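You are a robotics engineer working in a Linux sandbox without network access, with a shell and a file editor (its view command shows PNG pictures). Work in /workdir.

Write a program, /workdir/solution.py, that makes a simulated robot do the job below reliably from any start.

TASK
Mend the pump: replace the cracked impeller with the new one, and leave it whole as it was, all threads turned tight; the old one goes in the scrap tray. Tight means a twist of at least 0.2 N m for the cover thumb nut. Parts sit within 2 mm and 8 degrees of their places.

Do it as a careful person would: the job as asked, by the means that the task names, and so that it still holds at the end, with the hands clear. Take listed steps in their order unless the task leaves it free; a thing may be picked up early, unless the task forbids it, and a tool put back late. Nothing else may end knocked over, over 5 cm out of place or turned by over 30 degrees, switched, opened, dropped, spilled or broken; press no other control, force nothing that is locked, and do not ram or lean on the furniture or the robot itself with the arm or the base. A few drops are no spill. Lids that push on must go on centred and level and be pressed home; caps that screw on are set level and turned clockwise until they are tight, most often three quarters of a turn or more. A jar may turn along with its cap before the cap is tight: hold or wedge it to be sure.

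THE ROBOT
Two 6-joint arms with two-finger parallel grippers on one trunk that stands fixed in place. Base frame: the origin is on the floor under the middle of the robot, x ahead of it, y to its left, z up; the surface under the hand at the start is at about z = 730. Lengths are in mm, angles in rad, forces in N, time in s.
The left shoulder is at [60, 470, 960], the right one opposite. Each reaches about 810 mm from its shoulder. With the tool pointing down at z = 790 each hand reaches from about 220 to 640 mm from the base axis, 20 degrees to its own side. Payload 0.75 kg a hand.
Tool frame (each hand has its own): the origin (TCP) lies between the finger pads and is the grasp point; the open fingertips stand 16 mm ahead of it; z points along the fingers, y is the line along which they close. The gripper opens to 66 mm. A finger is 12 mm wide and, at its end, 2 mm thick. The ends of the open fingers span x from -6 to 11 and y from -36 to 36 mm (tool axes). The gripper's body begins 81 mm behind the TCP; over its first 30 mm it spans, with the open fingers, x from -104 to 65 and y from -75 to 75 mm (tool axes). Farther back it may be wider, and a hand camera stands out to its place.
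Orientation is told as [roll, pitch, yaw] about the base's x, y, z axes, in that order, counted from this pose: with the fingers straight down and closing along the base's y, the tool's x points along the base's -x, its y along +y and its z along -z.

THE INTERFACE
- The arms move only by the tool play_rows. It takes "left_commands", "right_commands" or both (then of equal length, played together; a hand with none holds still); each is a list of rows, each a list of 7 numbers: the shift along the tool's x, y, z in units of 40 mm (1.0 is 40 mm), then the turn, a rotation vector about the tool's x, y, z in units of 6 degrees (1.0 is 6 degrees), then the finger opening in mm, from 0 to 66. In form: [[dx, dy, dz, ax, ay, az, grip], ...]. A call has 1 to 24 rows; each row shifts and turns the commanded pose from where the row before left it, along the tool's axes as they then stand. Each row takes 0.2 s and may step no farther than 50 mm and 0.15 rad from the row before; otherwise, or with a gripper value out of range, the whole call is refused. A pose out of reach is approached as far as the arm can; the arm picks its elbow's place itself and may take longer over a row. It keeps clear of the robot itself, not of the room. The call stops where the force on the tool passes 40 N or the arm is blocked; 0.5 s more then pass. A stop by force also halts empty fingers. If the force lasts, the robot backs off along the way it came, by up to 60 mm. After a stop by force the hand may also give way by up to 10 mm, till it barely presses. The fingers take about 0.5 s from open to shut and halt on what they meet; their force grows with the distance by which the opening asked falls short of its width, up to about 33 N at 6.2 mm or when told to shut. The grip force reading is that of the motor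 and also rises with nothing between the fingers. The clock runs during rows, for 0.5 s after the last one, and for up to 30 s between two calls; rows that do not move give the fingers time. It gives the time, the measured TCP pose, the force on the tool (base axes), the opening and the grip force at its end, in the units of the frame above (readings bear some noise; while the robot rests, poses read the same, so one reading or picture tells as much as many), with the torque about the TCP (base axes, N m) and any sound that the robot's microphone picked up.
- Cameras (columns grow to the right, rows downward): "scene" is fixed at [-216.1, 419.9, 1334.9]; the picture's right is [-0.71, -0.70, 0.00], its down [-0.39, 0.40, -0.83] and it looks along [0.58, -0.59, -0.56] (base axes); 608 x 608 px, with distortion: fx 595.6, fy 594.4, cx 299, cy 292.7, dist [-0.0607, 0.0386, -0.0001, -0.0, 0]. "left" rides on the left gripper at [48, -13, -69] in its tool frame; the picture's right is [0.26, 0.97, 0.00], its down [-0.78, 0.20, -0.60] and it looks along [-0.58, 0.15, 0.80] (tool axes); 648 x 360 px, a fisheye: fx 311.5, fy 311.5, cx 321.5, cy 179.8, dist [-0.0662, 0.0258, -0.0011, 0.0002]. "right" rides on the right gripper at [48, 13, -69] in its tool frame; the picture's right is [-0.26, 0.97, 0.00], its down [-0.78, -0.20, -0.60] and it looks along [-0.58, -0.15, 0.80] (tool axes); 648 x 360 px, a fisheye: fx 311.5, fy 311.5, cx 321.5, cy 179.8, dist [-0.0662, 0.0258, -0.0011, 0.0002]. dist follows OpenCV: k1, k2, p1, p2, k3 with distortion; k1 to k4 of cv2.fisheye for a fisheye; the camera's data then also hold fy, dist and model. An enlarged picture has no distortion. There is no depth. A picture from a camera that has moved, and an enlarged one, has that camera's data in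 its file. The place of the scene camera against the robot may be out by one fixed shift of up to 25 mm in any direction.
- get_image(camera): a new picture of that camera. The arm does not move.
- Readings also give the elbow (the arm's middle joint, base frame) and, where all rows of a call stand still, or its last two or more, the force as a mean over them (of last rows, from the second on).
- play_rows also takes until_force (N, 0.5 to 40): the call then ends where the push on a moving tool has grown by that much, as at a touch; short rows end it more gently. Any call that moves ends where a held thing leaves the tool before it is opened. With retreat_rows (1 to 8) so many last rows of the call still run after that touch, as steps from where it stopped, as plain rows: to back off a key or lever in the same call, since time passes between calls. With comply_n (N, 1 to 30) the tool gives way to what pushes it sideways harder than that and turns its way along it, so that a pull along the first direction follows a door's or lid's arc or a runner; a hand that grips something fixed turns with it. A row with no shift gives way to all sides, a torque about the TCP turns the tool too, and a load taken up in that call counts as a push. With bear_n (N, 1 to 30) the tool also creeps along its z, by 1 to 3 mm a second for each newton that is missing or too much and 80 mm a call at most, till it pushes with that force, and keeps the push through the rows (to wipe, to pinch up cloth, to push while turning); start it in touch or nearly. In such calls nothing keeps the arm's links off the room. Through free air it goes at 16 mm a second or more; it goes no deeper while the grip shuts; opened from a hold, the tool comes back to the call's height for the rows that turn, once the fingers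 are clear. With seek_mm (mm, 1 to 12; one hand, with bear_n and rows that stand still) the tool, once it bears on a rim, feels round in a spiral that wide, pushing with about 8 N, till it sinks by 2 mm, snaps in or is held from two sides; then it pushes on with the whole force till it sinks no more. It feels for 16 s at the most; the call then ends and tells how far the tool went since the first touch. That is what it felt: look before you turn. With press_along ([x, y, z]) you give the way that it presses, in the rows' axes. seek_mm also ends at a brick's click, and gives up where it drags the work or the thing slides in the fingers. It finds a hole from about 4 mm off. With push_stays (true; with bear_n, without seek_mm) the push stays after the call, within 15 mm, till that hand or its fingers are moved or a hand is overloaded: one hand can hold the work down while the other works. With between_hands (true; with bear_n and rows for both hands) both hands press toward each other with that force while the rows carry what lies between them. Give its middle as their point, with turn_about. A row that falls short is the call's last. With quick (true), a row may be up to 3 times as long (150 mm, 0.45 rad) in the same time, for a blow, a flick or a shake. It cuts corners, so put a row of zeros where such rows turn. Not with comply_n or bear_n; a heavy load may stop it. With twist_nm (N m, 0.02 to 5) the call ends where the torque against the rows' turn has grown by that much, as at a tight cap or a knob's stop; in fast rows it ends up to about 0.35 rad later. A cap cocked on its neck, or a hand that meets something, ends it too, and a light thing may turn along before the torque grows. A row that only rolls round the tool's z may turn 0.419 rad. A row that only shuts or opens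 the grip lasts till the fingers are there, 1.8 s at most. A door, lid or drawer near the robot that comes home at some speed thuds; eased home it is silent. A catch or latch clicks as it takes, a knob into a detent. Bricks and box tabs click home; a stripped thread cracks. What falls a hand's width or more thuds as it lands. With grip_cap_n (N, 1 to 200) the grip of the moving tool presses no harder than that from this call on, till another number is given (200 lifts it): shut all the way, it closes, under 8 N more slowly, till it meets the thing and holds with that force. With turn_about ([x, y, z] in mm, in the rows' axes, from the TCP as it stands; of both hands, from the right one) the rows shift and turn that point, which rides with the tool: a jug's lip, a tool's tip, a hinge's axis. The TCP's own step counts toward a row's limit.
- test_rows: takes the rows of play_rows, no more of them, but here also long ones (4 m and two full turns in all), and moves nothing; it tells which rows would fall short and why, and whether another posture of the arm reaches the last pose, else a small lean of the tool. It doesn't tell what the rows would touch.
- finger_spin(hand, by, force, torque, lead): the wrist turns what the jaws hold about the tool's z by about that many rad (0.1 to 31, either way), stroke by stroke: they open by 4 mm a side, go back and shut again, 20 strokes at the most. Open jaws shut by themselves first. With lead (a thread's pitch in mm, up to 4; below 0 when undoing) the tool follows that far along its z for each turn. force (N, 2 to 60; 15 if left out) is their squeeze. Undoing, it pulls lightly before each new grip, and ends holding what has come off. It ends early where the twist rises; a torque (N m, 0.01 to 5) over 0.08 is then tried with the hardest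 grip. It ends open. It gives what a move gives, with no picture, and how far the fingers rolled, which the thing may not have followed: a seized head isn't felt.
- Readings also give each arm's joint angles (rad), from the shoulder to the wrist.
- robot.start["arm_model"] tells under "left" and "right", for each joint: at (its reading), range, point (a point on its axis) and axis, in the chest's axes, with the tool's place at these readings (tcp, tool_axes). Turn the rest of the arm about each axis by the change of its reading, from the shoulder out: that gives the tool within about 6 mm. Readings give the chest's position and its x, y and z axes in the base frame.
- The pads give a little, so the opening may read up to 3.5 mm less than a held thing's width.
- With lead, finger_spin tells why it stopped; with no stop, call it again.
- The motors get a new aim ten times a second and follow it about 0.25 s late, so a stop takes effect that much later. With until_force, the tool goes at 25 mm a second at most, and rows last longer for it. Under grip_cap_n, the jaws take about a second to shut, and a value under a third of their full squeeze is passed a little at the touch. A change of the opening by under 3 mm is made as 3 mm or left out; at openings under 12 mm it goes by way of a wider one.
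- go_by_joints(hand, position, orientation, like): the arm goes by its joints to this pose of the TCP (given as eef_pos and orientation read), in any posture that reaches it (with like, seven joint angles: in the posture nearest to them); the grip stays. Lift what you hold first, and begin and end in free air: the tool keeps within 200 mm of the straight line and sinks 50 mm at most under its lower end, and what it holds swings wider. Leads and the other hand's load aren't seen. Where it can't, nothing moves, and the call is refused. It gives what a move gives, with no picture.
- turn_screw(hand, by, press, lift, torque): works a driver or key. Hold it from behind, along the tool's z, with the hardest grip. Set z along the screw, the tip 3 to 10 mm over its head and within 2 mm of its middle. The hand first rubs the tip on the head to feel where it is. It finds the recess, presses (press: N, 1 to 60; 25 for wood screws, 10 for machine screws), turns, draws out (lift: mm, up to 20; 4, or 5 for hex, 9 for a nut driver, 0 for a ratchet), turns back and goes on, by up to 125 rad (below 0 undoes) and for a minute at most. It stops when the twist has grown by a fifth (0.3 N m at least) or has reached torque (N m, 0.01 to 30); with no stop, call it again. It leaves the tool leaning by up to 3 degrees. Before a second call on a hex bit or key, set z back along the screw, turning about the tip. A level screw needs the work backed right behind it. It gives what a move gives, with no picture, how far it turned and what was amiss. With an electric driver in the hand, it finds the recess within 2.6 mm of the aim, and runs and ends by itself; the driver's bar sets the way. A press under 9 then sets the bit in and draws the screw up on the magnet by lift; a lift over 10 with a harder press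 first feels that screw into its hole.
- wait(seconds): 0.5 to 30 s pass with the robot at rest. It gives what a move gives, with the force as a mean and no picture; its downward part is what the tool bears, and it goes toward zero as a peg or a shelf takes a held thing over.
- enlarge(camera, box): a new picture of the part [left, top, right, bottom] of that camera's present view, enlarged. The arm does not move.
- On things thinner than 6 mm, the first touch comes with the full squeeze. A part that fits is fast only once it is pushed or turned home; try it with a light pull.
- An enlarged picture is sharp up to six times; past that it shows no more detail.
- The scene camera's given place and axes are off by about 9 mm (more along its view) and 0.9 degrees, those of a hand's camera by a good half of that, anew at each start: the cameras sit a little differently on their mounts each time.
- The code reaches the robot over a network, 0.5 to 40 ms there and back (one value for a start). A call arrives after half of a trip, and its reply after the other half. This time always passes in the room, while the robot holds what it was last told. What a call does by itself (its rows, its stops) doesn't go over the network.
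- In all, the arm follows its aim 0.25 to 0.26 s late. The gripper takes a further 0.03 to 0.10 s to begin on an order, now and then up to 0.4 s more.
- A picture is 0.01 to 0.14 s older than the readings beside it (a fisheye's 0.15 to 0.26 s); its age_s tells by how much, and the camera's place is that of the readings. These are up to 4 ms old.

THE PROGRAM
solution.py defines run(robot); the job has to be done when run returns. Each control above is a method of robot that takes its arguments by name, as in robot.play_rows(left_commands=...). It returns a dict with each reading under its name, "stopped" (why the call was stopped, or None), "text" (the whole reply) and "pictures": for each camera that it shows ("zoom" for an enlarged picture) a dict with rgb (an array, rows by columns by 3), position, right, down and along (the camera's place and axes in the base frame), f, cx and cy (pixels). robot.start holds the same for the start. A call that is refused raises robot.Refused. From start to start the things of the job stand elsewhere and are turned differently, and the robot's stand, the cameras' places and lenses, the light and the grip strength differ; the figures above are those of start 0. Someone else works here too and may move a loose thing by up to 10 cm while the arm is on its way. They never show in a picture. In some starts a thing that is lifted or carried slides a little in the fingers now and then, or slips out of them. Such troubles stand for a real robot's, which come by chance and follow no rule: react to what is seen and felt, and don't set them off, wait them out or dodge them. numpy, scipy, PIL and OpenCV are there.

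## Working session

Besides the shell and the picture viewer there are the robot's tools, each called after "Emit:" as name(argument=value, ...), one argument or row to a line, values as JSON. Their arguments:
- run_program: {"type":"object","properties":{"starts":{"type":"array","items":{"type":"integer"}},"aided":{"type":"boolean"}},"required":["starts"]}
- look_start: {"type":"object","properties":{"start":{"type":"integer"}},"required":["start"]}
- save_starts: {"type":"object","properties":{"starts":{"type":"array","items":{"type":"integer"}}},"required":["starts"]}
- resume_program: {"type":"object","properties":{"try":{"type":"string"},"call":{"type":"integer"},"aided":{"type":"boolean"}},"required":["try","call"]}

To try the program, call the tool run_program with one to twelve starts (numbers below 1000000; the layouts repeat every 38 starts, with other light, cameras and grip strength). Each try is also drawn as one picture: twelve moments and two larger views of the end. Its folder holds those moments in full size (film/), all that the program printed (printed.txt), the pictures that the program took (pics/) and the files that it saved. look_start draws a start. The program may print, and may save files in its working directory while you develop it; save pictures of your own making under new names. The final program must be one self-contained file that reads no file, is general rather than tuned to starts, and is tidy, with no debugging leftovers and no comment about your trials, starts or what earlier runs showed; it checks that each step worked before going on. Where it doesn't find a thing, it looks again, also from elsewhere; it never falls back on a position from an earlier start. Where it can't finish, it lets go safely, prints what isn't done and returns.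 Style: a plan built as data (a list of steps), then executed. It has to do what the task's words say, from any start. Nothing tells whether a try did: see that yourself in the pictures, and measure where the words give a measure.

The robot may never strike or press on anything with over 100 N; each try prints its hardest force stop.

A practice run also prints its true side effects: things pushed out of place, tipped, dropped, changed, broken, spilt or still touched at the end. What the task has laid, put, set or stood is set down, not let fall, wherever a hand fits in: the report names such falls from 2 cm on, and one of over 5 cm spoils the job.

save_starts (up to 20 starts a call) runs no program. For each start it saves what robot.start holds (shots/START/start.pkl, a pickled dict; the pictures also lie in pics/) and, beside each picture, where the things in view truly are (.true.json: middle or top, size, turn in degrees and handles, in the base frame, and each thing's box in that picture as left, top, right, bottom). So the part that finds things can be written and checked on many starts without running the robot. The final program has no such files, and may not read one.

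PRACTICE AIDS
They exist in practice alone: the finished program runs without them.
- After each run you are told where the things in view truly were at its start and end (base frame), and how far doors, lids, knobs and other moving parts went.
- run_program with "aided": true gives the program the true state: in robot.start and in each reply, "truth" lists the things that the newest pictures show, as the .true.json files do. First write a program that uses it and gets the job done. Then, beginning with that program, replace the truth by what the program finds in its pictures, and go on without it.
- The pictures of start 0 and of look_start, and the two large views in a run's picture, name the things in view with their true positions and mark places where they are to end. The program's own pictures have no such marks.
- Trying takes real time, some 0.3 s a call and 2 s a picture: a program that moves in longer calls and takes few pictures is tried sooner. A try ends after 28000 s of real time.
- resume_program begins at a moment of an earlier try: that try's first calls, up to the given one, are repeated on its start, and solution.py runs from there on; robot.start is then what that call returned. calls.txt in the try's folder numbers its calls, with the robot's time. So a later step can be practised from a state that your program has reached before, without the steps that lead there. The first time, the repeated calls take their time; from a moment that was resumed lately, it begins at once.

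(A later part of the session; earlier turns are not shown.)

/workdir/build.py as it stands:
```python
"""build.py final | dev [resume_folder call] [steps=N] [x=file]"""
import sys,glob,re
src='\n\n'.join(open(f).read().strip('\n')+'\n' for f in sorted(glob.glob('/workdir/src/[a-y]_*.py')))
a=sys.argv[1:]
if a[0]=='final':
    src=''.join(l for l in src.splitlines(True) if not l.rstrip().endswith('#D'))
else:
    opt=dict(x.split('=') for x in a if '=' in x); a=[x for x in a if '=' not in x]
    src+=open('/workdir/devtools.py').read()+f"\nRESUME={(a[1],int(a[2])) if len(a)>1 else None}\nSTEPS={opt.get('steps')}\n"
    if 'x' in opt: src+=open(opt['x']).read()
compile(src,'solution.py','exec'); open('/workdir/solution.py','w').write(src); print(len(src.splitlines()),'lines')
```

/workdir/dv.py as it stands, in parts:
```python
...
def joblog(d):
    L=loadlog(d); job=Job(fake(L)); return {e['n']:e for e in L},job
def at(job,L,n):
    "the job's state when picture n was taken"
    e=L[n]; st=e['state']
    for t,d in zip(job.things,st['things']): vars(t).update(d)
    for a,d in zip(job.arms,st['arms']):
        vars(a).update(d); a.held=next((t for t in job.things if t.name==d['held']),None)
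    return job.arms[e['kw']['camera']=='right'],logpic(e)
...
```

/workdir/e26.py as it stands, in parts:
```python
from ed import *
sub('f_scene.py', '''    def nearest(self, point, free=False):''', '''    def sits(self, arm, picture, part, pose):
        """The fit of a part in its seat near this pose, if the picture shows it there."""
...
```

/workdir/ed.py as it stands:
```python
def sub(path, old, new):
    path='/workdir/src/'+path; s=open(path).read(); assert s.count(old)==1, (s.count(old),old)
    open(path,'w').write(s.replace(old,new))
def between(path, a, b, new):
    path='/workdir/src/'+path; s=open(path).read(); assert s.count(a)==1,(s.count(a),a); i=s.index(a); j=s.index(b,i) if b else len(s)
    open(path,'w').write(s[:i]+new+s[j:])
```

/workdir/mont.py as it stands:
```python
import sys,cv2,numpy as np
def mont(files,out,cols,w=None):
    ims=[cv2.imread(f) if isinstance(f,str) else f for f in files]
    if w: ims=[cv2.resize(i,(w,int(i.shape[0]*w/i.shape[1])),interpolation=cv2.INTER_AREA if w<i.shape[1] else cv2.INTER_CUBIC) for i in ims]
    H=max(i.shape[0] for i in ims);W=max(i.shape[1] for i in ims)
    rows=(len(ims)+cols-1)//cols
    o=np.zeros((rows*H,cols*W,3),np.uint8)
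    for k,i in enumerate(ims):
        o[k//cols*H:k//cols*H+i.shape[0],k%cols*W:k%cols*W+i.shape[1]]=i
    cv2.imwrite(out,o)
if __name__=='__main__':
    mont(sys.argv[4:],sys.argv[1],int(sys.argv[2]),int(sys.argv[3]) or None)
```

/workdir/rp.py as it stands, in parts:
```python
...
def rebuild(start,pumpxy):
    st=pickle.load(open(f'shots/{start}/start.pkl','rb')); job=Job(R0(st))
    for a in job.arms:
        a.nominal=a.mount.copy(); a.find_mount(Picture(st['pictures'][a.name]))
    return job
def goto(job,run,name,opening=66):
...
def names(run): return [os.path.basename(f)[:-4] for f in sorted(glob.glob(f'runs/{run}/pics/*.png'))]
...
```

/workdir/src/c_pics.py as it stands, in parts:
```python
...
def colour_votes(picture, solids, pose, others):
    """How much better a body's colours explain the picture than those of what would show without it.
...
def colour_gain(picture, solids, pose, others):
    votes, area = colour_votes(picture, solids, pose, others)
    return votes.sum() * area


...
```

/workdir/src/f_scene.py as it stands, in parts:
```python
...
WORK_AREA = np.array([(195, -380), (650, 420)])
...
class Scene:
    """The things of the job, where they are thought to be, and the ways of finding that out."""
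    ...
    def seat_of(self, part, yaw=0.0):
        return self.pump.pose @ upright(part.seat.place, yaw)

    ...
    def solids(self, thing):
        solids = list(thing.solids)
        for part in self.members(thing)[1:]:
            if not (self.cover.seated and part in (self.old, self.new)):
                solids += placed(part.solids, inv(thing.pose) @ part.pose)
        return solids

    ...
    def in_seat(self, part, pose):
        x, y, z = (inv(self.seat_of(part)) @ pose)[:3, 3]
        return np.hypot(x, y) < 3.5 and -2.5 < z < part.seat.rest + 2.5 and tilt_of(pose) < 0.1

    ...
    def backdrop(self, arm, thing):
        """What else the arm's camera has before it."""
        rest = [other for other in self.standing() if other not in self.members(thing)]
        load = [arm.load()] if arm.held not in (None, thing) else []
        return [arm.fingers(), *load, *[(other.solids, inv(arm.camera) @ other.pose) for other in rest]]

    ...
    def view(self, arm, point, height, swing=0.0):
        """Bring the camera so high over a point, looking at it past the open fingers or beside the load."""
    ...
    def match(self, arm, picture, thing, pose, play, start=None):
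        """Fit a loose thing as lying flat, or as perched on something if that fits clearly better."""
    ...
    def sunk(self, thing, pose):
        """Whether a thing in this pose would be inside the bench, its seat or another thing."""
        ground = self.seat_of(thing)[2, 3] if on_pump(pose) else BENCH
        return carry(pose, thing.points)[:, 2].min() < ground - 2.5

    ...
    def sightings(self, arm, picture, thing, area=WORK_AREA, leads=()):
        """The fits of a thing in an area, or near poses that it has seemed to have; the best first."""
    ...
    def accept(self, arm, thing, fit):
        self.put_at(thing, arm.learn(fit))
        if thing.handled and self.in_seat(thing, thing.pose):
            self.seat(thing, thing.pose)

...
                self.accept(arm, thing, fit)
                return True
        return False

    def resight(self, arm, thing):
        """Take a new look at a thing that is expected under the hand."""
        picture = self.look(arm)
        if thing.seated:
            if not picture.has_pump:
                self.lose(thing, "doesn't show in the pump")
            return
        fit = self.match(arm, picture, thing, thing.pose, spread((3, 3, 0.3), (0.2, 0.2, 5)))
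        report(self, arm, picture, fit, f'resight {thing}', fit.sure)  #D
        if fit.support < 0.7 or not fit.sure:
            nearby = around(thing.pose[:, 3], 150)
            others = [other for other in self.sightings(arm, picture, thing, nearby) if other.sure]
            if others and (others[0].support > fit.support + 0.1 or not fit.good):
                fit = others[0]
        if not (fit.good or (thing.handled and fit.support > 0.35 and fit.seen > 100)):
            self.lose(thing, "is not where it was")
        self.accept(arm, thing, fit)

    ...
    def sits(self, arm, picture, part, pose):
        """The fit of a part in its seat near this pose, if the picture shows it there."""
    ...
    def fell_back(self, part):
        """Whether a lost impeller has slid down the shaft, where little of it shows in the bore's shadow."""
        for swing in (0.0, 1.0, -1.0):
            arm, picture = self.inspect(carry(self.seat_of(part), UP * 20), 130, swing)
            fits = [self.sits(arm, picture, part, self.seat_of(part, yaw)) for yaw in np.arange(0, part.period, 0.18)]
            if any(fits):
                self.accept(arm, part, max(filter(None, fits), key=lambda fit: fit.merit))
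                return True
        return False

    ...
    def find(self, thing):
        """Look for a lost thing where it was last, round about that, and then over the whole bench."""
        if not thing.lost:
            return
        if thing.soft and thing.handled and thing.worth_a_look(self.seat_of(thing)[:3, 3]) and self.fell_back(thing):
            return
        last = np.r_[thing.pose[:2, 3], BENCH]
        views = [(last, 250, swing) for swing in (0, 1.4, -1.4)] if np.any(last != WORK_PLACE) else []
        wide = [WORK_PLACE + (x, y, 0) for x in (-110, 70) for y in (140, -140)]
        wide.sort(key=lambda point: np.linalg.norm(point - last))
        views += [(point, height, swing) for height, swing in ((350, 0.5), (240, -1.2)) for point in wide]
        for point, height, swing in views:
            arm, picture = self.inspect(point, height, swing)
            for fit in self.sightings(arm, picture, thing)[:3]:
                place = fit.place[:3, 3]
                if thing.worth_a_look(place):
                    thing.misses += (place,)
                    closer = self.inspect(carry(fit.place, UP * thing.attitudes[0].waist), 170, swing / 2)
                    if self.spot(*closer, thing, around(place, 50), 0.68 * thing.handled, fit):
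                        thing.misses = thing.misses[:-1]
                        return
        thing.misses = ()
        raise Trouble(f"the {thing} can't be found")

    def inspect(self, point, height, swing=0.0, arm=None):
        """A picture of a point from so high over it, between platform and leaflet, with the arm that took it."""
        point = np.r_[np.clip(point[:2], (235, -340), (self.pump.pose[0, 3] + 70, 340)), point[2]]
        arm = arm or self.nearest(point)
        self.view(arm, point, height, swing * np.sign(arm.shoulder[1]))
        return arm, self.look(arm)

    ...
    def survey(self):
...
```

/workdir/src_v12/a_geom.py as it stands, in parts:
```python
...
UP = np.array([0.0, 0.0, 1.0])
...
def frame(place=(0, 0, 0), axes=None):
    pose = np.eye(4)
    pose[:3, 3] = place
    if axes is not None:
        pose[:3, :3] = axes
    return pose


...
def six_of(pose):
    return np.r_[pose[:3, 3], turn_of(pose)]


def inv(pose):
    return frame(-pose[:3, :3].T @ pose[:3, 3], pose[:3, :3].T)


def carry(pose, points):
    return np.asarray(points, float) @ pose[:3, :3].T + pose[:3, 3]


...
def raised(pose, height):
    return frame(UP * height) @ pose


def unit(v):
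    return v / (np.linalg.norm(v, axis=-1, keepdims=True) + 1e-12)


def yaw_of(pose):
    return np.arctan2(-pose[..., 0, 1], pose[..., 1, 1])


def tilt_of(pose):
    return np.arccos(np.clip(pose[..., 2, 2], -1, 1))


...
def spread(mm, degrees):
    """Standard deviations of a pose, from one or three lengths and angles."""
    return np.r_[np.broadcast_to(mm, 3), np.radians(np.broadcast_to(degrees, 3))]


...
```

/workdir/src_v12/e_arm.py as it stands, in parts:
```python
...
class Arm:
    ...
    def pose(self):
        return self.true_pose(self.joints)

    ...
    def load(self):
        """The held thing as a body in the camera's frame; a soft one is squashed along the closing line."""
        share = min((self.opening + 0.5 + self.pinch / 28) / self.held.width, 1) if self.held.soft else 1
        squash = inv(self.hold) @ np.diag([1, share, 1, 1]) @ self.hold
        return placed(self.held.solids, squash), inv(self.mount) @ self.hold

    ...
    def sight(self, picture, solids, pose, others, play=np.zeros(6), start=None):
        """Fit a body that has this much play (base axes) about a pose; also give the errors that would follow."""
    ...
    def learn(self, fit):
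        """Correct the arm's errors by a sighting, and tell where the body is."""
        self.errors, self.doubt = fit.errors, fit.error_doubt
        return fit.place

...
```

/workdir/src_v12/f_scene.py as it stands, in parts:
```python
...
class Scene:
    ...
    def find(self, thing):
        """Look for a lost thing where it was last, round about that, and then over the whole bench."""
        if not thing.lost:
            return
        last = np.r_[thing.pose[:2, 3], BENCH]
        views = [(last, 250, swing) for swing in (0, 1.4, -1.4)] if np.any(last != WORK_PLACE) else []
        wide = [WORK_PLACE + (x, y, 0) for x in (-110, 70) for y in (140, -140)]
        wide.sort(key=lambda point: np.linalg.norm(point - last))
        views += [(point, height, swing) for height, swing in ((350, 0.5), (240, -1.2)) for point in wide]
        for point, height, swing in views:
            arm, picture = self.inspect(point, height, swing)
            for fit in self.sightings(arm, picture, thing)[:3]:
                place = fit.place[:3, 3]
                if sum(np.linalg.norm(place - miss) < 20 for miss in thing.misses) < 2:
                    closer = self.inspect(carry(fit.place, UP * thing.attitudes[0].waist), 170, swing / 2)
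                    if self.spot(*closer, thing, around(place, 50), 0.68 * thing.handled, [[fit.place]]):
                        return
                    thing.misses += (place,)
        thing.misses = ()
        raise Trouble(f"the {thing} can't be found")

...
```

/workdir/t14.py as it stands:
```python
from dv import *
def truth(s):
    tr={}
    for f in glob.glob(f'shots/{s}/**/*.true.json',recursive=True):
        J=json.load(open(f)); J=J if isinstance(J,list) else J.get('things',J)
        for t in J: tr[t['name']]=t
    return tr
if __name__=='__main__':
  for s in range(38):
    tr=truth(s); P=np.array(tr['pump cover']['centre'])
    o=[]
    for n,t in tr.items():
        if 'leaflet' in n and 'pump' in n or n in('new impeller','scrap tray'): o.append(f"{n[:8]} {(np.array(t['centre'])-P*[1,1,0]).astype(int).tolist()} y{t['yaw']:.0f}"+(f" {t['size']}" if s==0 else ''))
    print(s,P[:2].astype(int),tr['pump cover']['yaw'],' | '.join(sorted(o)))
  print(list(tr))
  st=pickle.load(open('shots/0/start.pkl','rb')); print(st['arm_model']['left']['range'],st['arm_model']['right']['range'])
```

```bash
cd /workdir && cat > e27.py <<'EOF'
from ed import *
between('f_scene.py', '''    def spot(self, arm''', '''    def resight''', '''    def spot(self, arm, picture, thing, area=WORK_AREA, least=0.0, lead=None):
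        """Note where a thing is if the picture shows that for sure, or bears out a lead from one that did."""
        for fit in self.sightings(arm, picture, thing, area, [[lead.place]] if lead else ()):
            agree = lead and fit.support > 0.5 and np.linalg.norm((fit.place - lead.place)[:3, 3]) < 6
            if any(view.sure and view.support > least for view in (fit, lead if agree else fit)):
                self.accept(arm, thing, fit)
                return True
        return False

''')
sub('f_scene.py', '0.68 * thing.handled, [[fit.place]]):', '0.68 * thing.handled, fit):')
EOF
python e27.py && cat > t57.py <<'EOF'
from dv import *
import re
for run in sys.argv[1:]:
    L,job=joblog('runs/'+run)
    for line in open(f'runs/{run}/dev.txt'):
        m=re.match(r'\[(\d+) .*PROBE (\w+) (\S+)',line)
        if not m: continue
        a,p=at(job,L,int(m[1]))
        for t in (job.old,job.new):
            if t.seated: t.seated=False; t.lost=True
        f=a.sight(p,job.solids(job.pump),job.pump.pose,job.backdrop(a,job.pump))
        if f.sure: a.learn(f)
        out=[f'{run} {m[1]} {m[2]:5s} {m[3]:4s} pump {f.support:.2f}']
        for t in (job.old,job.new):
            O=job.backdrop(a,t); F=[a.sight(p,t.solids,job.seat_of(t,y),O,spread((1,1,2),(1,1,3))) for y in np.arange(0,t.period,.18)]
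            b=max(F,key=lambda f:f.merit); v=colour_votes(p,t.solids,b.pose,O)[0]
            ok=sum(bool(job.sits(a,p,t,job.seat_of(t,y))) for y in np.arange(0,t.period,.18))
            out.append(f'| {t.name[:3]} {b.support:.2f}/{b.seen:.0f} col {v.mean():.2f} ok {ok}')
        print(*out,flush=True)
EOF
python t57.py 050_start122 050_start200 050_start215
```

```text
050_start122 313 old   0.0  pump 0.95 | cra 0.60/174 col 0.44 ok 2 | new 0.54/169 col -0.23 ok 0
050_start122 316 old   1.0  pump 0.95 | cra 0.64/206 col 0.38 ok 3 | new 0.53/205 col -0.24 ok 0
050_start122 319 old   -1.0 pump 0.96 | cra 0.48/119 col 0.75 ok 1 | new 0.38/119 col -0.10 ok 0
050_start122 349 empty 0.0  pump 0.94 | cra 0.08/237 col -0.83 ok 0 | new 0.06/237 col -0.84 ok 0
050_start122 352 empty 1.0  pump 0.96 | cra 0.03/246 col -0.92 ok 0 | new 0.03/244 col -0.91 ok 0
050_start122 355 empty -1.0 pump 0.94 | cra 0.08/193 col -0.70 ok 0 | new 0.07/199 col -0.75 ok 0
050_start122 429 new   0.0  pump 0.96 | cra 0.43/234 col 0.05 ok 0 | new 0.70/239 col 0.92 ok 3
050_start122 432 new   1.0  pump 0.95 | cra 0.49/244 col 0.02 ok 0 | new 0.81/248 col 0.96 ok 3
050_start122 435 new   -1.0 pump 0.96 | cra 0.35/202 col 0.20 ok 0 | new 0.60/206 col 0.76 ok 3
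050_start200 172 old   0.0  pump 0.92 | cra 0.63/188 col 0.50 ok 3 | new 0.58/183 col -0.20 ok 0
050_start200 175 old   1.0  pump 0.93 | cra 0.67/198 col 0.43 ok 3 | new 0.60/194 col -0.22 ok 0
050_start200 178 old   -1.0 pump 0.95 | cra 0.41/146 col 0.62 ok 0 | new 0.37/147 col -0.15 ok 0
050_start200 211 empty 0.0  pump 0.90 | cra 0.06/231 col -0.83 ok 0 | new 0.06/230 col -0.86 ok 0
050_start200 214 empty 1.0  pump 0.92 | cra 0.02/231 col -0.96 ok 0 | new 0.01/239 col -0.96 ok 0
050_start200 217 empty -1.0 pump 0.96 | cra 0.06/205 col -0.72 ok 0 | new 0.05/209 col -0.76 ok 0
050_start200 273 new   0.0  pump 0.91 | cra 0.45/224 col 0.02 ok 0 | new 0.72/229 col 0.94 ok 3
050_start200 276 new   1.0  pump 0.91 | cra 0.51/222 col 0.00 ok 0 | new 0.79/229 col 0.92 ok 3
050_start200 279 new   -1.0 pump 0.95 | cra 0.39/210 col 0.19 ok 0 | new 0.51/214 col 0.76 ok 3
050_start215 185 old   0.0  pump 0.97 | cra 0.71/185 col 0.49 ok 3 | new 0.62/179 col -0.19 ok 0
050_start215 188 old   1.0  pump 0.96 | cra 0.75/210 col 0.41 ok 3 | new 0.66/202 col -0.22 ok 0
050_start215 191 old   -1.0 pump 0.96 | cra 0.56/161 col 0.60 ok 1 | new 0.53/158 col -0.17 ok 0
050_start215 222 empty 0.0  pump 0.97 | cra 0.03/243 col -0.88 ok 0 | new 0.03/245 col -0.89 ok 0
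050_start215 225 empty 1.0  pump 0.97 | cra 0.04/244 col -0.91 ok 0 | new 0.04/244 col -0.93 ok 0
050_start215 228 empty -1.0 pump 0.96 | cra 0.07/232 col -0.75 ok 0 | new 0.06/232 col -0.80 ok 0
050_start215 270 new   0.0  pump 0.96 | cra 0.51/228 col 0.03 ok 0 | new 0.78/236 col 0.89 ok 3
050_start215 273 new   1.0  pump 0.95 | cra 0.54/239 col 0.03 ok 0 | new 0.82/241 col 0.93 ok 3
050_start215 276 new   -1.0 pump 0.96 | cra 0.41/212 col 0.18 ok 0 | new 0.65/217 col 0.80 ok 3
```

```bash
cd /workdir && python - <<'EOF'
from ed import *
sub('f_scene.py','''        for swing in (0.0, 1.0, -1.0):
            arm, picture = self.inspect(carry(self.seat_of(part)''','''        for swing in (0.0, 1.0):
            arm, picture = self.inspect(carry(self.seat_of(part)''')
EOF
cat > t58.py <<'EOF'
from rp import *
run='048_start124'; job=rebuild(124,None); survey(job,run)
for t in(job.cover,*job.nuts): t.seated=False; t.lost=True; t.handled=True
job.cover.pose=raised(job.cover.pose,40)
W=[(217,220,226,230,233,248,272,278),(281,287,295,326,343,346,350,353,359)][int(sys.argv[1])]
def variant(self,arm,picture,thing,fits,play,depths,keep,rounds=3):
    solids, others = self.solids(thing), self.backdrop(arm, thing)
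    fit = max(fits, key=lambda fit: colour_gain(picture, solids, fit.pose, others))
    for _ in range(rounds):
        starts = [frame(depth * unit(fit.pose[:3, 3])) @ fit.pose for depth in depths]
        fits = [arm.sight(picture, solids, fit.place, others, play, start) for start in starts]
        fits = [other for other in fits if other.good and not self.sunk(thing, other.place)]
        fit = max([fit, *fits] if keep or not fits else fits, key=lambda fit: fit.support * colour_gain(picture, solids, fit.pose, others))
    return fit
T=lambda f:f"{carry(f.place,UP*12.3).round()} y{np.degrees(yaw_of(f.place)):.0f} t{np.degrees(tilt_of(f.place)):.0f} {f.support:.2f} |"
def so(self,arm,picture,thing,fits):
    R=[variant(self,arm,picture,thing,fits,*v) for v in [(spread(8,10),(-8,0,8,16),True),(spread(8,10),(-8,0,8,16),False,5),(spread(6,(10,10,8)),(0,),False,6),(spread(8,10),(-16,-8,0,8,16),False,4)]]
    print(*[T(f) for f in R],end=' '); return R[0]
Scene.sort_out=so
for n in names(run):
    if not 217<=int(n[:3])<=362: continue
    a,p=goto(job,run,n,46 if int(n[:3])>=359 else 66)
    if int(n[:3]) not in W: continue
    print(n[:3],end=' '); t0=time.time(); F=job.sightings(a,p,job.cover); print(round(time.time()-t0),flush=True)
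EOF
(python t58.py 0 > o1.txt 2>&1 &  python t58.py 1 > o2.txt 2>&1; wait); cat o1.txt o2.txt
```

```text
217 [365.  59. 845.] y15 t29 0.67 | [366.  59. 844.] y15 t29 0.67 | [366.  59. 844.] y15 t29 0.67 | [366.  59. 844.] y15 t29 0.67 | 9
220 [371.  54. 837.] y12 t29 0.91 | [371.  54. 837.] y12 t29 0.91 | [369.  60. 833.] y10 t24 0.63 | [368.  59. 836.] y12 t25 0.65 | 8
226 [367.  54. 842.] y14 t32 0.62 | [367.  55. 842.] y14 t32 0.62 | [367.  55. 842.] y14 t32 0.62 | [367.  55. 842.] y14 t32 0.62 | 9
230 [367.  61. 840.] y11 t27 0.64 | [367.  61. 840.] y10 t27 0.62 | [367.  61. 840.] y11 t27 0.62 | [367.  61. 840.] y10 t27 0.63 | 8
233 [371.  57. 834.] y12 t23 0.66 | [371.  57. 834.] y12 t23 0.66 | [371.  57. 834.] y12 t23 0.66 | [371.  58. 835.] y12 t23 0.52 | 7
248 [368.  58. 843.] y15 t27 0.63 | [369.  61. 838.] y12 t25 0.60 | [368.  58. 843.] y15 t27 0.64 | [368.  61. 838.] y12 t25 0.59 | 8
272 [367.  57. 848.] y16 t23 0.71 | [372.  55. 840.] y13 t28 0.87 | [367.  57. 847.] y16 t22 0.69 | [369.  55. 846.] y15 t26 0.77 | 7
278 [366.  58. 825.] y15 t7 0.50 | [365.  58. 824.] y13 t4 0.50 | [366.  58. 825.] y15 t7 0.50 | [365.  58. 824.] y13 t5 0.49 | 8
281 [369.  62. 833.] y10 t24 0.62 | [369.  62. 833.] y10 t24 0.62 | [369.  62. 834.] y10 t24 0.61 | [369.  62. 833.] y10 t24 0.62 | 8
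287 [367.  54. 842.] y14 t32 0.62 | [367.  54. 842.] y14 t32 0.63 | [367.  54. 842.] y14 t32 0.62 | [367.  54. 842.] y14 t32 0.63 | 9
295 [374.  45. 838.] y13 t30 0.57 | [374.  45. 838.] y13 t30 0.57 | [374.  45. 838.] y13 t30 0.57 | [374.  45. 838.] y13 t30 0.57 | 8
326 [368.  61. 849.] y14 t26 0.59 | [368.  61. 849.] y14 t26 0.59 | [368.  61. 849.] y14 t26 0.59 | [368.  61. 849.] y14 t26 0.59 | 7
343 [371.  55. 838.] y13 t29 0.88 | [371.  55. 838.] y13 t29 0.88 | [366.  59. 849.] y16 t30 0.69 | [369.  63. 834.] y10 t24 0.65 | 7
346 [368.  60. 841.] y13 t26 0.71 | [369.  62. 835.] y11 t24 0.66 | [369.  63. 834.] y10 t24 0.63 | [369.  61. 838.] y12 t25 0.68 | 7
350 [370.  55. 838.] y13 t30 0.67 | [370.  55. 838.] y13 t30 0.67 | [368.  55. 841.] y14 t32 0.61 | [370.  55. 838.] y13 t30 0.63 | 8
353 [370.  61. 840.] y13 t19 0.55 | [372.  58. 836.] y12 t22 0.58 | [371.  59. 836.] y13 t21 0.57 | [372.  58. 836.] y12 t23 0.59 | 7
359 [370.  56. 835.] y9 t24 0.82 | [370.  56. 835.] y9 t24 0.82 | [370.  56. 835.] y9 t24 0.82 | [366.  61. 843.] y10 t25 0.56 | 7
```

```bash
cd /workdir && cat > t59.py <<'EOF'
from dv import *
import re
for run in sys.argv[1:]:
    L,job=joblog('runs/'+run)
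    for n,e in L.items():
        if e['name']!='get_image' or not e['state'] or n<8: continue
        a,p=at(job,L,n)
        if not job.cover.seated or a.held or any(x.held for x in job.arms): continue
        if n>20 and any(t.seated for t in job.nuts): continue
        f=a.sight(p,job.solids(job.pump),job.pump.pose,job.backdrop(a,job.pump))
        if f.sure: a.learn(f)
        job.cover.seated=False; job.cover.lost=job.cover.handled=True; job.old.seated=False; job.old.lost=True
        F=job.sightings(a,p,job.cover)
        print(run,n,f'pump {f.support:.2f}/{f.seen:.0f}',*[f"{(six_of(inv(job.seat_of(job.cover))@x.place)/spread(1,1)).round(1)} {x.support:.2f}/{x.seen:.0f} seat={job.in_seat(job.cover,x.place)}" for x in F[:1]],flush=True)
EOF
(python t59.py 050_start122 050_start215 > o1.txt 2>&1 &  python t59.py 050_start200 043_start83 > o2.txt 2>&1; wait); cat o1.txt o2.txt
```

```text
050_start122 10 pump 0.93/380 [-0.3 -0.5  0.9  0.7  0.9 -0. ] 1.00/98 seat=True
050_start122 14 pump 0.92/519 [-4.1 -3.1  1.4 -0.3 -3.  -2.2] 0.91/62 seat=False
050_start122 17 pump 0.87/370
050_start122 285 pump 0.79/239 [ 2.3 -1.4 -1.5  0.7 -0.2 -1. ] 0.77/67 seat=True
050_start122 289 pump 0.86/255 [ 0.1 -0.7  0.3  1.3  1.1  0.4] 0.90/187 seat=True
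050_start122 292 pump 0.87/269 [ 0.1 -0.1 -0.   0.   0.  -0.1] 0.94/153 seat=True
050_start215 10 pump 0.84/478 [ 0.   0.1 -0.1 -0.6 -0.6 -0.1] 0.99/111 seat=True
050_start215 14 pump 0.88/459 [-0.3  0.6 -0.1 -1.4 -1.2 -0.4] 0.98/90 seat=True
050_start215 17 pump 0.86/593 [ 0.  -0.  -0.8 -0.1 -2.1 -0. ] 0.99/145 seat=True
050_start215 152 pump 0.80/124
050_start215 156 pump 0.89/222 [-0.2 -0.4  0.2  0.2  0.6  0. ] 0.97/134 seat=True
050_start215 159 pump 0.88/254 [-0.2 -0.5 -0.1  0.6 -0.1  0.5] 0.94/143 seat=True
050_start200 10 pump 0.82/487 [-0.1 -0.1  0.1 -0.1  0.1  0. ] 0.99/100 seat=True
050_start200 14 pump 0.92/493 [-0.6 -1.3  0.4  1.9 -1.4 -0.1] 0.98/107 seat=True
050_start200 17 pump 0.80/534 [-0.3 -0.4 -0.3  1.3 -1.6  1.1] 0.96/78 seat=True
050_start200 140 pump 0.77/79
050_start200 144 pump 0.90/283 [-0.   0.  -0.1 -0.   0.   0.2] 0.92/193 seat=True
050_start200 147 pump 0.90/291 [-0.1 -0.1 -0.1 -0.1  0.   0.1] 0.96/171 seat=True
043_start83 10 pump 0.86/510 [-0.  -0.3 -0.1  1.3 -0.5  0.4] 0.99/135 seat=True
043_start83 14 pump 0.86/486 [ 0.3 -1.2  1.   1.8  2.5  0.5] 0.99/49 seat=True
043_start83 17 pump 0.88/453 [ 4.7  4.5 14.  -8.2 19.8 21.2] 0.80/38 seat=False
043_start83 20 pump 0.85/348 [-0.1  1.4 -0.  -0.  -0.   0.1] 0.94/44 seat=True
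043_start83 171 pump 0.86/111 [ 11.3 -12.1  16.   17.6  10.1  29.2] 0.74/37 seat=False
043_start83 175 pump 0.86/370 [-0.2 -0.1  0.4  0.1  1.5  0.2] 0.96/204 seat=True
043_start83 178 pump 0.79/305 [-0.1 -0.2  0.1  0.3  0.5  0.3] 0.96/161 seat=True
043_start83 351 pump 0.83/311 [-0.4 -0.9  0.3  1.4 -1.1 -0.2] 0.79/207 seat=True
043_start83 355 pump 0.84/235 [-4.  -4.1  1.7 -0.4  1.6 -1.3] 0.81/79 seat=False
043_start83 358 pump 0.88/142
```

```bash
cd /workdir && python - <<'EOF'
import json,glob
R={}
for d in glob.glob('shots/*'):
    s=int(d.split('/')[1])
    T={}
    for f in glob.glob(d+'/pics/*.true.json')+glob.glob(d+'/*.true.json'):
        j=json.load(open(f)); j=j if isinstance(j,list) else j.get('things',j)
        for t in j:
            if t['name'] in('new impeller','pump cover','scrap tray'): T[t['name']]=[round(v) for v in (t.get('centre') or t.get('middle'))[:2]]
    R.setdefault(s%38,T)
for k in sorted(R): print(k,R[k])
EOF
timeout 400 python sim.py q 2>&1 | tail -12
```

```text
0 {'new impeller': [271, -202], 'pump cover': [350, 45], 'scrap tray': [340, 195]}
1 {'new impeller': [301, -92], 'pump cover': [450, -5], 'scrap tray': [427, 122]}
2 {'new impeller': [253, -212], 'pump cover': [400, -5], 'scrap tray': [422, 145]}
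3 {'new impeller': [519, -143], 'pump cover': [450, -5], 'scrap tray': [357, -139]}
4 {'new impeller': [456, -138], 'pump cover': [450, -5], 'scrap tray': [440, 145]}
5 {'new impeller': [411, -136], 'pump cover': [450, -5], 'scrap tray': [440, 145]}
6 {'new impeller': [541, -96], 'pump cover': [450, 95], 'scrap tray': [440, 245]}
7 {'new impeller': [315, -167], 'pump cover': [450, -105], 'scrap tray': [486, 41]}
8 {'new impeller': [473, -46], 'pump cover': [500, 95], 'scrap tray': [542, 236]}
9 {'new impeller': [405, -123], 'pump cover': [450, -5], 'scrap tray': [472, 140]}
10 {'new impeller': [377, -107], 'pump cover': [350, 45], 'scrap tray': [381, 188]}
11 {'new impeller': [409, -118], 'pump cover': [400, 45], 'scrap tray': [289, -95]}
12 {'new impeller': [313, -19], 'pump cover': [350, 145], 'scrap tray': [340, 295]}
13 {'new impeller': [387, -110], 'pump cover': [350, 45], 'scrap tray': [340, 195]}
14 {'new impeller': [296, 128], 'pump cover': [400, 95], 'scrap tray': [446, 231]}
15 {'new impeller': [508, -63], 'pump cover': [400, 45], 'scrap tray': [350, 165]}
16 {'new impeller': [423, -78], 'pump cover': [450, 95], 'scrap tray': [440, 245]}
17 {'new impeller': [480, -230], 'pump cover': [450, -55], 'scrap tray': [440, 95]}
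18 {'new impeller': [454, -130], 'pump cover': [450, -5], 'scrap tray': [454, 130]}
19 {'new impeller': [300, -174], 'pump cover': [350, 45], 'scrap tray': [359, 189]}
20 {'new impeller': [364, 32], 'pump cover': [500, 95], 'scrap tray': [490, 245]}
21 {'new impeller': [240, -7], 'pump cover': [400, 95], 'scrap tray': [424, 243]}
22 {'new impeller': [349, -55], 'pump cover': [450, 95], 'scrap tray': [489, -95]}
23 {'new impeller': [476, 199], 'pump cover': [350, 95], 'scrap tray': [353, 228]}
24 {'new impeller': [260, -98], 'pump cover': [400, -55], 'scrap tray': [415, 92]}
25 {'new impeller': [432, 88], 'pump cover': [350, 45], 'scrap tray': [340, 195]}
26 {'new impeller': [423, -206], 'pump cover': [400, 45], 'scrap tray': [390, 195]}
27 {'new impeller': [388, -89], 'pump cover': [450, 95], 'scrap tray': [471, 231]}
28 {'new impeller': [482, -19], 'pump cover': [400, 95], 'scrap tray': [418, 245]}
29 {'new impeller': [423, -75], 'pump cover': [450, 145], 'scrap tray': [440, 295]}
30 {'new impeller': [287, -163], 'pump cover': [350, 45], 'scrap tray': [340, 195]}
31 {'new impeller': [338, -43], 'pump cover': [400, 145], 'scrap tray': [390, 295]}
32 {'new impeller': [498, -123], 'pump cover': [400, -5], 'scrap tray': [413, 134]}
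33 {'new impeller': [365, -164], 'pump cover': [350, 45], 'scrap tray': [340, 195]}
34 {'new impeller': [299, -46], 'pump cover': [450, -5], 'scrap tray': [440, 145]}
35 {'new impeller': [327, -68], 'pump cover': [350, 95], 'scrap tray': [356, 234]}
36 {'new impeller': [214, 16], 'pump cover': [350, 45], 'scrap tray': [352, 198]}
37 {'new impeller': [266, -69], 'pump cover': [400, -5], 'scrap tray': [390, 145]}
26 [400.  45.] left 0 t=531 smax=590 gap=(20.1, 'right thumb nut', 'cover') cpu=3 [0.0, 0.0] choices 15 inf []
27 [450.  95.] left 0 t=516 smax=590 gap=(20.4, 'left thumb nut', 'cover') cpu=3 [0.0, 0.0] choices 15 inf []
28 [400.  95.] left 0 t=551 smax=590 gap=(14.9, 'left thumb nut', 'scrap tray') cpu=4 [0.0, 0.0] choices 18 inf ['new impeller']
29 [450. 145.] left 0 t=554 smax=590 gap=(19.2, 'cover', 'cracked impeller') cpu=4 [0.0, 0.0] choices 18 inf ['new impeller']
30 [350.  45.] left 0 t=532 smax=590 gap=(10.2, 'left thumb nut', 'platform') cpu=3 [0.0, 0.0] choices 15 inf []
31 [400. 145.] left 0 t=521 smax=590 gap=(11.6, 'right thumb nut', 'pump') cpu=3 [0.0, 0.0] choices 15 inf []
32 [400.  -5.] left 0 t=532 smax=590 gap=(20.1, 'right thumb nut', 'cover') cpu=3 [0.0, 0.0] choices 15 inf []
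33 [350.  45.] left 0 t=548 smax=590 gap=(10.2, 'left thumb nut', 'platform') cpu=3 [0.0, 0.0] choices 15 inf []
34 [450.  -5.] left 0 t=531 smax=590 gap=(20.4, 'right thumb nut', 'cover') cpu=3 [0.0, 0.0] choices 15 inf []
35 [350.  95.] left 0 t=544 smax=590 gap=(5.7, 'left thumb nut', 'cover') cpu=3 [0.0, 0.0] choices 15 inf []
36 [350.  45.] left 0 t=535 smax=590 gap=(15.9, 'left thumb nut', 'platform') cpu=3 [0.0, 0.0] choices 15 inf []
37 [400.  -5.] left 0 t=532 smax=590 gap=(22.1, 'cracked impeller', 'scrap tray') cpu=3 [0.0, 0.0] choices 15 inf []
```

```bash
cd /workdir && cp -r src src_v13 && python build.py dev
```

```text
1869 lines
```

Emit:
run_program(
  starts=[226,264,249,303,230,252],
)

```text
start 226: the program ran to its end; ended at 730 s after 481 calls; force stops 0; side effects: none; picture: runs/051_start226/film.png
truly, at the start (base frame, mm): new impeller middle [214.0, 16.0, 752.0], turned -21.0 degrees; pump cover middle [350.0, 45.0, 821.0], turned -90.0 degrees; cover thumb nut middle [350.0, 99.0, 822.0], turned -90.0 degrees; cover thumb nut middle [350.0, -9.0, 822.0], turned -90.0 degrees; pump scrap top [352.0, 198.0, 734.0], turned 144.0 degrees; scrap tray middle [352.0, 198.0, 741.0], turned 144.0 degrees; leaflet middle [624.0, -60.0, 856.0], turned -98.0 degrees
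truly, at the end (base frame, mm): pump cover middle [351.0, 45.0, 821.0], turned -90.0 degrees; cover thumb nut middle [350.0, 99.0, 822.0], turned 121.0 degrees; cover thumb nut middle [350.0, -9.0, 822.0], turned 145.0 degrees; cracked impeller middle [351.0, 197.0, 756.0], turned -66.0 degrees; pump scrap top [352.0, 198.0, 734.0], turned 144.0 degrees; black lead boot middle [425.0, -381.0, 754.0], turned 0.0 degrees; red lead boot middle [425.0, -443.0, 754.0], turned 0.0 degrees; red lead boot middle [425.0, -505.0, 754.0], turned 0.0 degrees; scrap tray middle [352.0, 198.0, 741.0], turned 144.0 degrees; black coil lead middle [540.0, -381.0, 752.0]; red spark plug lead middle [558.0, -443.0, 750.0]; red spark plug lead middle [558.0, -505.0, 750.0]
The pump is mended.

start 264: the program ran to its end; ended at 718 s after 472 calls; force stops 0; side effects: none; picture: runs/051_start264/film.png
truly, at the start (base frame, mm): new impeller middle [214.0, 16.0, 752.0], turned -21.0 degrees; pump cover middle [350.0, 45.0, 821.0], turned -90.0 degrees; cover thumb nut middle [350.0, 99.0, 822.0], turned -90.0 degrees; cover thumb nut middle [350.0, -9.0, 822.0], turned -90.0 degrees; pump scrap top [352.0, 198.0, 734.0], turned 144.0 degrees; leaflet middle [624.0, -60.0, 856.0], turned -98.0 degrees; black lead boot middle [425.0, -381.0, 754.0], turned 0.0 degrees; scrap tray middle [352.0, 198.0, 741.0], turned 144.0 degrees; black coil lead middle [540.0, -381.0, 752.0]; red lead boot middle [425.0, -443.0, 754.0], turned 0.0 degrees
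truly, at the end (base frame, mm): pump cover middle [350.0, 45.0, 821.0], turned -90.0 degrees; cover thumb nut middle [350.0, 99.0, 822.0], turned 136.0 degrees; cover thumb nut middle [350.0, -9.0, 822.0], turned 114.0 degrees; cracked impeller middle [350.0, 197.0, 756.0], turned -66.0 degrees; pump scrap top [352.0, 198.0, 734.0], turned 144.0 degrees; black lead boot middle [425.0, -381.0, 754.0], turned 0.0 degrees; red lead boot middle [425.0, -443.0, 754.0], turned 0.0 degrees; red lead boot middle [425.0, -505.0, 754.0], turned 0.0 degrees; scrap tray middle [352.0, 198.0, 741.0], turned 144.0 degrees; black coil lead middle [540.0, -381.0, 752.0]; red spark plug lead middle [558.0, -443.0, 750.0]; red spark plug lead middle [558.0, -505.0, 750.0]
The pump is mended.

start 249: the program ran to its end; ended at 719 s after 474 calls; force stops 0; side effects: none; picture: runs/051_start249/film.png
truly, at the start (base frame, mm): new impeller middle [240.0, -7.0, 752.0], turned 105.0 degrees; pump cover middle [400.0, 95.0, 821.0], turned -90.0 degrees; cover thumb nut middle [400.0, 149.0, 822.0], turned -90.0 degrees; cover thumb nut middle [400.0, 41.0, 822.0], turned -90.0 degrees; pump scrap top [424.0, 243.0, 734.0], turned 18.0 degrees; scrap tray middle [424.0, 243.0, 741.0], turned 18.0 degrees
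truly, at the end (base frame, mm): pump cover middle [400.0, 95.0, 821.0], turned -91.0 degrees; cover thumb nut middle [400.0, 149.0, 822.0], turned 77.0 degrees; cover thumb nut middle [400.0, 41.0, 822.0], turned -127.0 degrees; cracked impeller middle [421.0, 240.0, 756.0], turned -72.0 degrees; pump scrap top [424.0, 243.0, 734.0], turned 18.0 degrees; red lead boot middle [475.0, -393.0, 754.0], turned 0.0 degrees; black lead boot middle [475.0, -331.0, 754.0], turned 0.0 degrees; red lead boot middle [475.0, -455.0, 754.0], turned 0.0 degrees; scrap tray middle [424.0, 243.0, 741.0], turned 18.0 degrees; black coil lead middle [590.0, -331.0, 752.0]; red spark plug lead middle [608.0, -393.0, 750.0]
The pump is mended.

start 303: the program ran to its end; ended at 775 s after 516 calls; force stops 0; side effects: none; picture: runs/051_start303/film.png
truly, at the start (base frame, mm): new impeller middle [266.0, -69.0, 752.0], turned 172.0 degrees; pump cover middle [400.0, -5.0, 821.0], turned -90.0 degrees; cover thumb nut middle [400.0, 49.0, 822.0], turned -90.0 degrees; cover thumb nut middle [400.0, -59.0, 822.0], turned -90.0 degrees; pump scrap top [390.0, 145.0, 734.0], turned -90.0 degrees; scrap tray middle [390.0, 145.0, 741.0], turned -90.0 degrees; black lead boot middle [475.0, -431.0, 754.0], turned 0.0 degrees
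truly, at the end (base frame, mm): pump cover middle [401.0, -5.0, 821.0], turned -90.0 degrees; cover thumb nut middle [400.0, 49.0, 822.0], turned 132.0 degrees; cover thumb nut middle [400.0, -59.0, 822.0], turned 110.0 degrees; cracked impeller middle [390.0, 141.0, 756.0], turned -75.0 degrees; pump scrap top [390.0, 145.0, 734.0], turned -90.0 degrees; black lead boot middle [475.0, -431.0, 754.0], turned 0.0 degrees; red lead boot middle [475.0, -493.0, 754.0], turned 0.0 degrees; red lead boot middle [475.0, -555.0, 754.0], turned 0.0 degrees; scrap tray middle [390.0, 145.0, 741.0], turned -90.0 degrees; black coil lead middle [590.0, -431.0, 752.0]
The pump is mended.

start 230: the program ran to its end; ended at 725 s after 476 calls; force stops 0; side effects: none; picture: runs/051_start230/film.png
truly, at the start (base frame, mm): new impeller middle [253.0, -212.0, 752.0], turned -68.0 degrees; pump cover middle [400.0, -5.0, 821.0], turned -90.0 degrees; cover thumb nut middle [400.0, 49.0, 822.0], turned -90.0 degrees; cover thumb nut middle [400.0, -59.0, 822.0], turned -90.0 degrees; pump scrap top [422.0, 145.0, 734.0], turned -56.0 degrees; scrap tray middle [422.0, 145.0, 741.0], turned -56.0 degrees; leaflet middle [677.0, -108.0, 856.0], turned -99.0 degrees; black lead boot middle [475.0, -431.0, 754.0], turned 0.0 degrees
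truly, at the end (base frame, mm): pump cover middle [400.0, -5.0, 821.0], turned -90.0 degrees; cover thumb nut middle [400.0, 49.0, 822.0], turned 140.0 degrees; cover thumb nut middle [400.0, -59.0, 822.0], turned 141.0 degrees; cracked impeller middle [419.0, 141.0, 756.0], turned -71.0 degrees; pump scrap top [422.0, 145.0, 734.0], turned -56.0 degrees; black lead boot middle [475.0, -431.0, 754.0], turned 0.0 degrees; red lead boot middle [475.0, -493.0, 754.0], turned 0.0 degrees; scrap tray middle [422.0, 145.0, 741.0], turned -56.0 degrees; black coil lead middle [590.0, -431.0, 752.0]
The pump is mended.

start 252: the program ran to its end; ended at 882 s after 575 calls; force stops 0; side effects: none; picture: runs/051_start252/film.png
truly, at the start (base frame, mm): new impeller middle [260.0, -98.0, 752.0], turned -46.0 degrees; pump cover middle [400.0, -55.0, 821.0], turned -90.0 degrees; cover thumb nut middle [400.0, -1.0, 822.0], turned -90.0 degrees; cover thumb nut middle [400.0, -109.0, 822.0], turned -90.0 degrees; pump scrap top [415.0, 92.0, 734.0], turned 127.0 degrees; scrap tray middle [415.0, 92.0, 741.0], turned 127.0 degrees; black lead boot middle [475.0, -481.0, 754.0], turned 0.0 degrees
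truly, at the end (base frame, mm): new impeller middle [400.0, -55.0, 804.0], turned -151.0 degrees; pump cover middle [401.0, -54.0, 821.0], turned -90.0 degrees; cover thumb nut middle [400.0, -1.0, 822.0], turned 45.0 degrees; cover thumb nut middle [400.0, -109.0, 822.0], turned 165.0 degrees; cracked impeller middle [414.0, 87.0, 756.0], turned -68.0 degrees; pump scrap top [416.0, 92.0, 734.0], turned 127.0 degrees; black lead boot middle [475.0, -481.0, 754.0], turned 0.0 degrees; red lead boot middle [475.0, -605.0, 754.0], turned 0.0 degrees; black coil lead middle [590.0, -481.0, 752.0]
Trying to put the cracked impeller in the scrap tray: stopped in row 7 (left hand): the held thing left the tool; the commanded pose is now the measured one.
Trying to put the cracked impeller in the scrap tray: the cracked impeller isn't between the fingers.
Trying to put the cracked impeller in the scrap tray: stopped in row 7 (left hand): the held thing left the tool; the commanded pose is now the measured one.
Trying to fit the cover: the cover is not where it was.
The pump is mended.
```

```bash
cd /workdir; grep -n "TROUBLE\|DONE" runs/051_start252/dev.txt | cut -c1-170; awk '/DONE lay the cover/,/DONE put the cracked/' runs/051_start252/dev.txt | grep -v "settled\| no 0\.[0-4]" | cut -c1-190 | head -90
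```

```text
28:[17 31s] DONE find the pump, the new impeller and the scrap tray cpu 9.0
73:[75 140s] DONE unscrew the left thumb nut and lay it aside cpu 10.76
118:[136 254s] DONE unscrew the right thumb nut and lay it aside cpu 12.29
132:[160 284s] DONE lay the cover aside cpu 13.42
142:[176 308s] TROUBLE put the cracked impeller in the scrap tray stopped in row 7 (left hand): the held thing left the tool; the commanded pose is now the measured one
155:[194 337s] TROUBLE put the cracked impeller in the scrap tray the cracked impeller isn't between the fingers
172:[223 381s] TROUBLE put the cracked impeller in the scrap tray stopped in row 7 (left hand): the held thing left the tool; the commanded pose is now the measured one
198:[262 439s] DONE put the cracked impeller in the scrap tray cpu 20.24
222:[304 499s] DONE fit the new impeller cpu 21.73
238:[309 506s] TROUBLE fit the cover the cover is not where it was
290:[357 572s] DONE fit the cover cpu 32.1
376:[489 754s] DONE screw the left thumb nut on tight cpu 35.18
438:[574 879s] DONE screw the right thumb nut on tight cpu 37.17
439:[575 882s] DONE move the hands clear cpu 37.18
[160 284s] DONE lay the cover aside cpu 13.42
[160 284s] choose cracked impeller 21.89 ('left', '(408.5,96.0,734.0 y6.7 t0.0)', 'leans', array([0.36, 0.36]))
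[165 293s] l pump OK 0.84/517 arm [ 0.2  0.3  0.7 -0.  -0.1  0. ]  
[168 296s] l pump OK 0.86/621 arm [ 0.1  0.3  0.1 -0.  -0.2 -0. ]  
[171 300s] grip cracked impeller F=[-0.8, 3.0, -0.6] M=[-0.23, -0.07, -0.02] open=16.1 ff=33.0 lag=[ 3. -5. -1.  9.  2. -6.]
[175 305s] l hold cracked impeller 0.67/116 waist [-1.3  0.  22.2] change [ -0.2 -13.8  -0.3] (393.9,-50.8,796.2 y-0.3 t8.2)  open 16.4
[175 305s] l pump OK 0.91/470 arm [-0.4 -0.4  0.5  0.1 -0.  -0. ]  
[175 305s] choose cracked impeller 0.61 ('left', '(408.5,96.0,734.0 y6.7 t0.0)', 'leans', array([0.12, 0.12]))
[176 308s] STOP stopped in row 7 (left hand): the held thing left the tool; the commanded pose is now the measured one
[176 308s] TROUBLE put the cracked impeller in the scrap tray stopped in row 7 (left hand): the held thing left the tool; the commanded pose is now the measured one
[183 321s] r pump OK 0.95/597 arm [-0.9 -0.   0.2  0.3  0.1 -0.1]  
[183 321s] r seated cracked impeller [ 0.01  0.08  0.18  0.21 -0.11  0.07] OK 0.63/195 arm [-0.  0.  0.  0.  0.  0.] (393.5,-50.8,782.2 y0.1 t0.2) 
[183 321s] r seated cracked impeller [  0.01   0.08   0.18   0.21  -0.12 -10.03] OK 0.63/193 arm [ 0.  0.  0. -0. -0. -0.] (393.5,-50.8,782.2 y0.3 t0.2) 
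[183 321s] r seated cracked impeller [ 0.07  0.04  0.16  0.01 -0.23  8.34] OK 0.63/192 arm [-0.  0. -0.  0.  0.  0.] (393.5,-50.8,782.2 y59.9 t0.2) 
[183 321s] choose cracked impeller 21.91 ('left', '(408.5,96.0,734.0 y6.7 t0.0)', 'leans', array([0.36, 0.36]))
[187 329s] l pump OK 0.85/421 arm [ 0.4  0.3  0.2 -0.1  0.   0.1]  
[190 332s] l pump OK 0.87/647 arm [ 0.   0.1  0.2  0.1 -0.1  0. ]  
[194 337s] grip cracked impeller F=[0.4, -0.9, 0.8] M=[0.07, -0.01, -0.03] open=0.0 ff=25.9 lag=[ 5.  8. 10. -1. -4.  2.]
[194 337s] TROUBLE put the cracked impeller in the scrap tray the cracked impeller isn't between the fingers
[203 352s] r pump OK 0.93/690 arm [-0.   0.1 -0.1  0.1  0.1  0.1]  
[203 352s] r seated cracked impeller [-0.19 -0.21 -0.06  0.09 -0.15  0.11] OK 0.60/196 arm [-0. -0.  0. -0.  0.  0.] (393.3,-51.1,781.9 y0.1 t0.2) 
[203 352s] r seated cracked impeller [-0.22 -0.17 -0.08  0.08 -0.14 -9.92] OK 0.61/198 arm [ 0. -0.  0. -0. -0. -0.] (393.3,-51.1,781.9 y0.4 t0.2) 
[203 352s] r seated cracked impeller [-0.28  0.02 -0.05 -0.06 -0.15  8.35] OK 0.61/198 arm [-0. -0. -0.  0.  0.  0.] (393.3,-51.1,782.0 y59.9 t0.2) 
[203 352s] choose cracked impeller 21.94 ('left', '(408.5,96.0,734.0 y6.7 t0.0)', 'leans', array([0.36, 0.36]))
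[207 360s] l pump OK 0.83/440 arm [ 0.1 -0.1 -0.1  0.   0.  -0. ]  
[210 363s] l pump OK 0.84/608 arm [-0.2  0.1 -0.  -0.  -0.2 -0. ]  
[218 373s] grip cracked impeller F=[-1.4, 2.3, 1.8] M=[-0.03, 0.04, -0.03] open=16.1 ff=33.0 lag=[-0.  2.  3.  1. -2. -5.]
[222 378s] l hold cracked impeller 0.66/124 waist [-0.2  0.1 21.3] change [  0.9 -12.7  -0. ] (393.4,-51.0,796.5 y-0.4 t7.6)  open 16.4
[222 378s] l pump OK 0.91/476 arm [-0.2 -0.   0.5  0.  -0.  -0. ]  
[222 378s] choose cracked impeller 0.73 ('left', '(408.5,96.0,734.0 y6.7 t0.0)', 'leans', array([0.13, 0.13]))
[223 381s] STOP stopped in row 7 (left hand): the held thing left the tool; the commanded pose is now the measured one
[223 381s] TROUBLE put the cracked impeller in the scrap tray stopped in row 7 (left hand): the held thing left the tool; the commanded pose is now the measured one
[230 394s] r pump OK 0.95/625 arm [ 0.  -0.1  0.1  0.1  0.   0. ]  
[230 394s] r seated cracked impeller [ 0.02  0.06 -0.16  0.11 -0.08 -0.47] OK 0.66/195 arm [-0.  0. -0.  0.  0.  0.] (393.5,-50.8,781.8 y-0.5 t0.1) 
[230 394s] r seated cracked impeller [ 0.06  0.03 -0.15 -0.04 -0.13  7.78] OK 0.68/197 arm [-0. -0. -0.  0.  0.  0.] (393.5,-50.8,781.8 y59.3 t0.1) 
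[230 394s] choose cracked impeller 21.98 ('left', '(408.5,96.0,734.0 y66.7 t0.0)', 'leans', array([0.36, 0.36]))
[234 402s] l pump OK 0.86/430 arm [ 0.5 -0.1  0.1 -0.   0.1  0.1]  
[237 405s] l pump OK 0.86/618 arm [-0.2  0.2 -0.1  0.  -0.1 -0. ]  
[244 414s] grip cracked impeller F=[2.6, -2.9, 2.3] M=[0.23, 0.05, -0.03] open=16.1 ff=32.9 lag=[ 1.  5. -1. -3.  1.  5.]
[248 419s] l hold cracked impeller 0.84/200 waist [ 1.3  0.2 17. ] change [-1.  -8.5 -0.5] (393.1,-52.2,828.2 y60.2 t5.0)  open 16.4
[248 419s] l pump OK 0.92/299 arm [-0.  -0.2  0.4  0.   0.1 -0. ]  
[248 419s] choose cracked impeller 1.73 ('left', '(408.5,96.0,734.0 y66.7 t0.0)', 'leans', array([0.2, 0.2]))
[252 424s] l hold cracked impeller 0.86/174 waist [ 1.4  0.1 16.8] change [-0.2 -0.2 -0.2] (303.0,35.8,849.3 y74.4 t11.9)  open 16.4
[252 424s] l pump OK 0.87/164 arm [-0.1 -0.1 -0.2  0.  -0.1  0. ]  
[252 424s] l resight scrap tray OK 0.96/140 arm [-0.1 -0.   0.1 -0.  -0.   0. ] (408.4,96.7,730.1 y37.4 t0.0) 
[252 424s] choose cracked impeller 1.68 ('left', '(408.4,96.7,734.1 y82.4 t0.0)', 'leans', array([0.2, 0.2]))
[256 432s] l hold cracked impeller 0.85/210 waist [ 1.4  0.1 17. ] change [0.  0.  0.1] (408.8,92.4,765.2 y82.8 t0.8)  open 16.4
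[256 432s] l pump OK 0.74/191 arm [ 1.1  1.  -0.5 -0.1  0.1  0.1]  
[256 432s] l still scrap tray OK 0.94/129 arm [-0.1 -0.1  0.2  0.  -0.   0. ] (408.5,98.8,730.1 y37.1 t0.1) 
[258 435s] down cracked impeller 0.93 F=[-0.3, -0.1, 8.8] M=[0.39, 0.07, 0.11] open=16.4 ff=33.1 lag=[ -2.  22.   4. -16.   2.   7.]
[262 439s] l pump OK 0.80/151 arm [ 0.5  0.2 -0.2 -0.   0.1  0.1]  
[262 439s] l resight cracked impeller OK 0.92/275 arm [ 0.1  0.   0.6  0.1 -0.1 -0. ] (407.2,93.3,734.1 y82.3 t0.0) 
[262 439s] DONE put the cracked impeller in the scrap tray cpu 20.24
```

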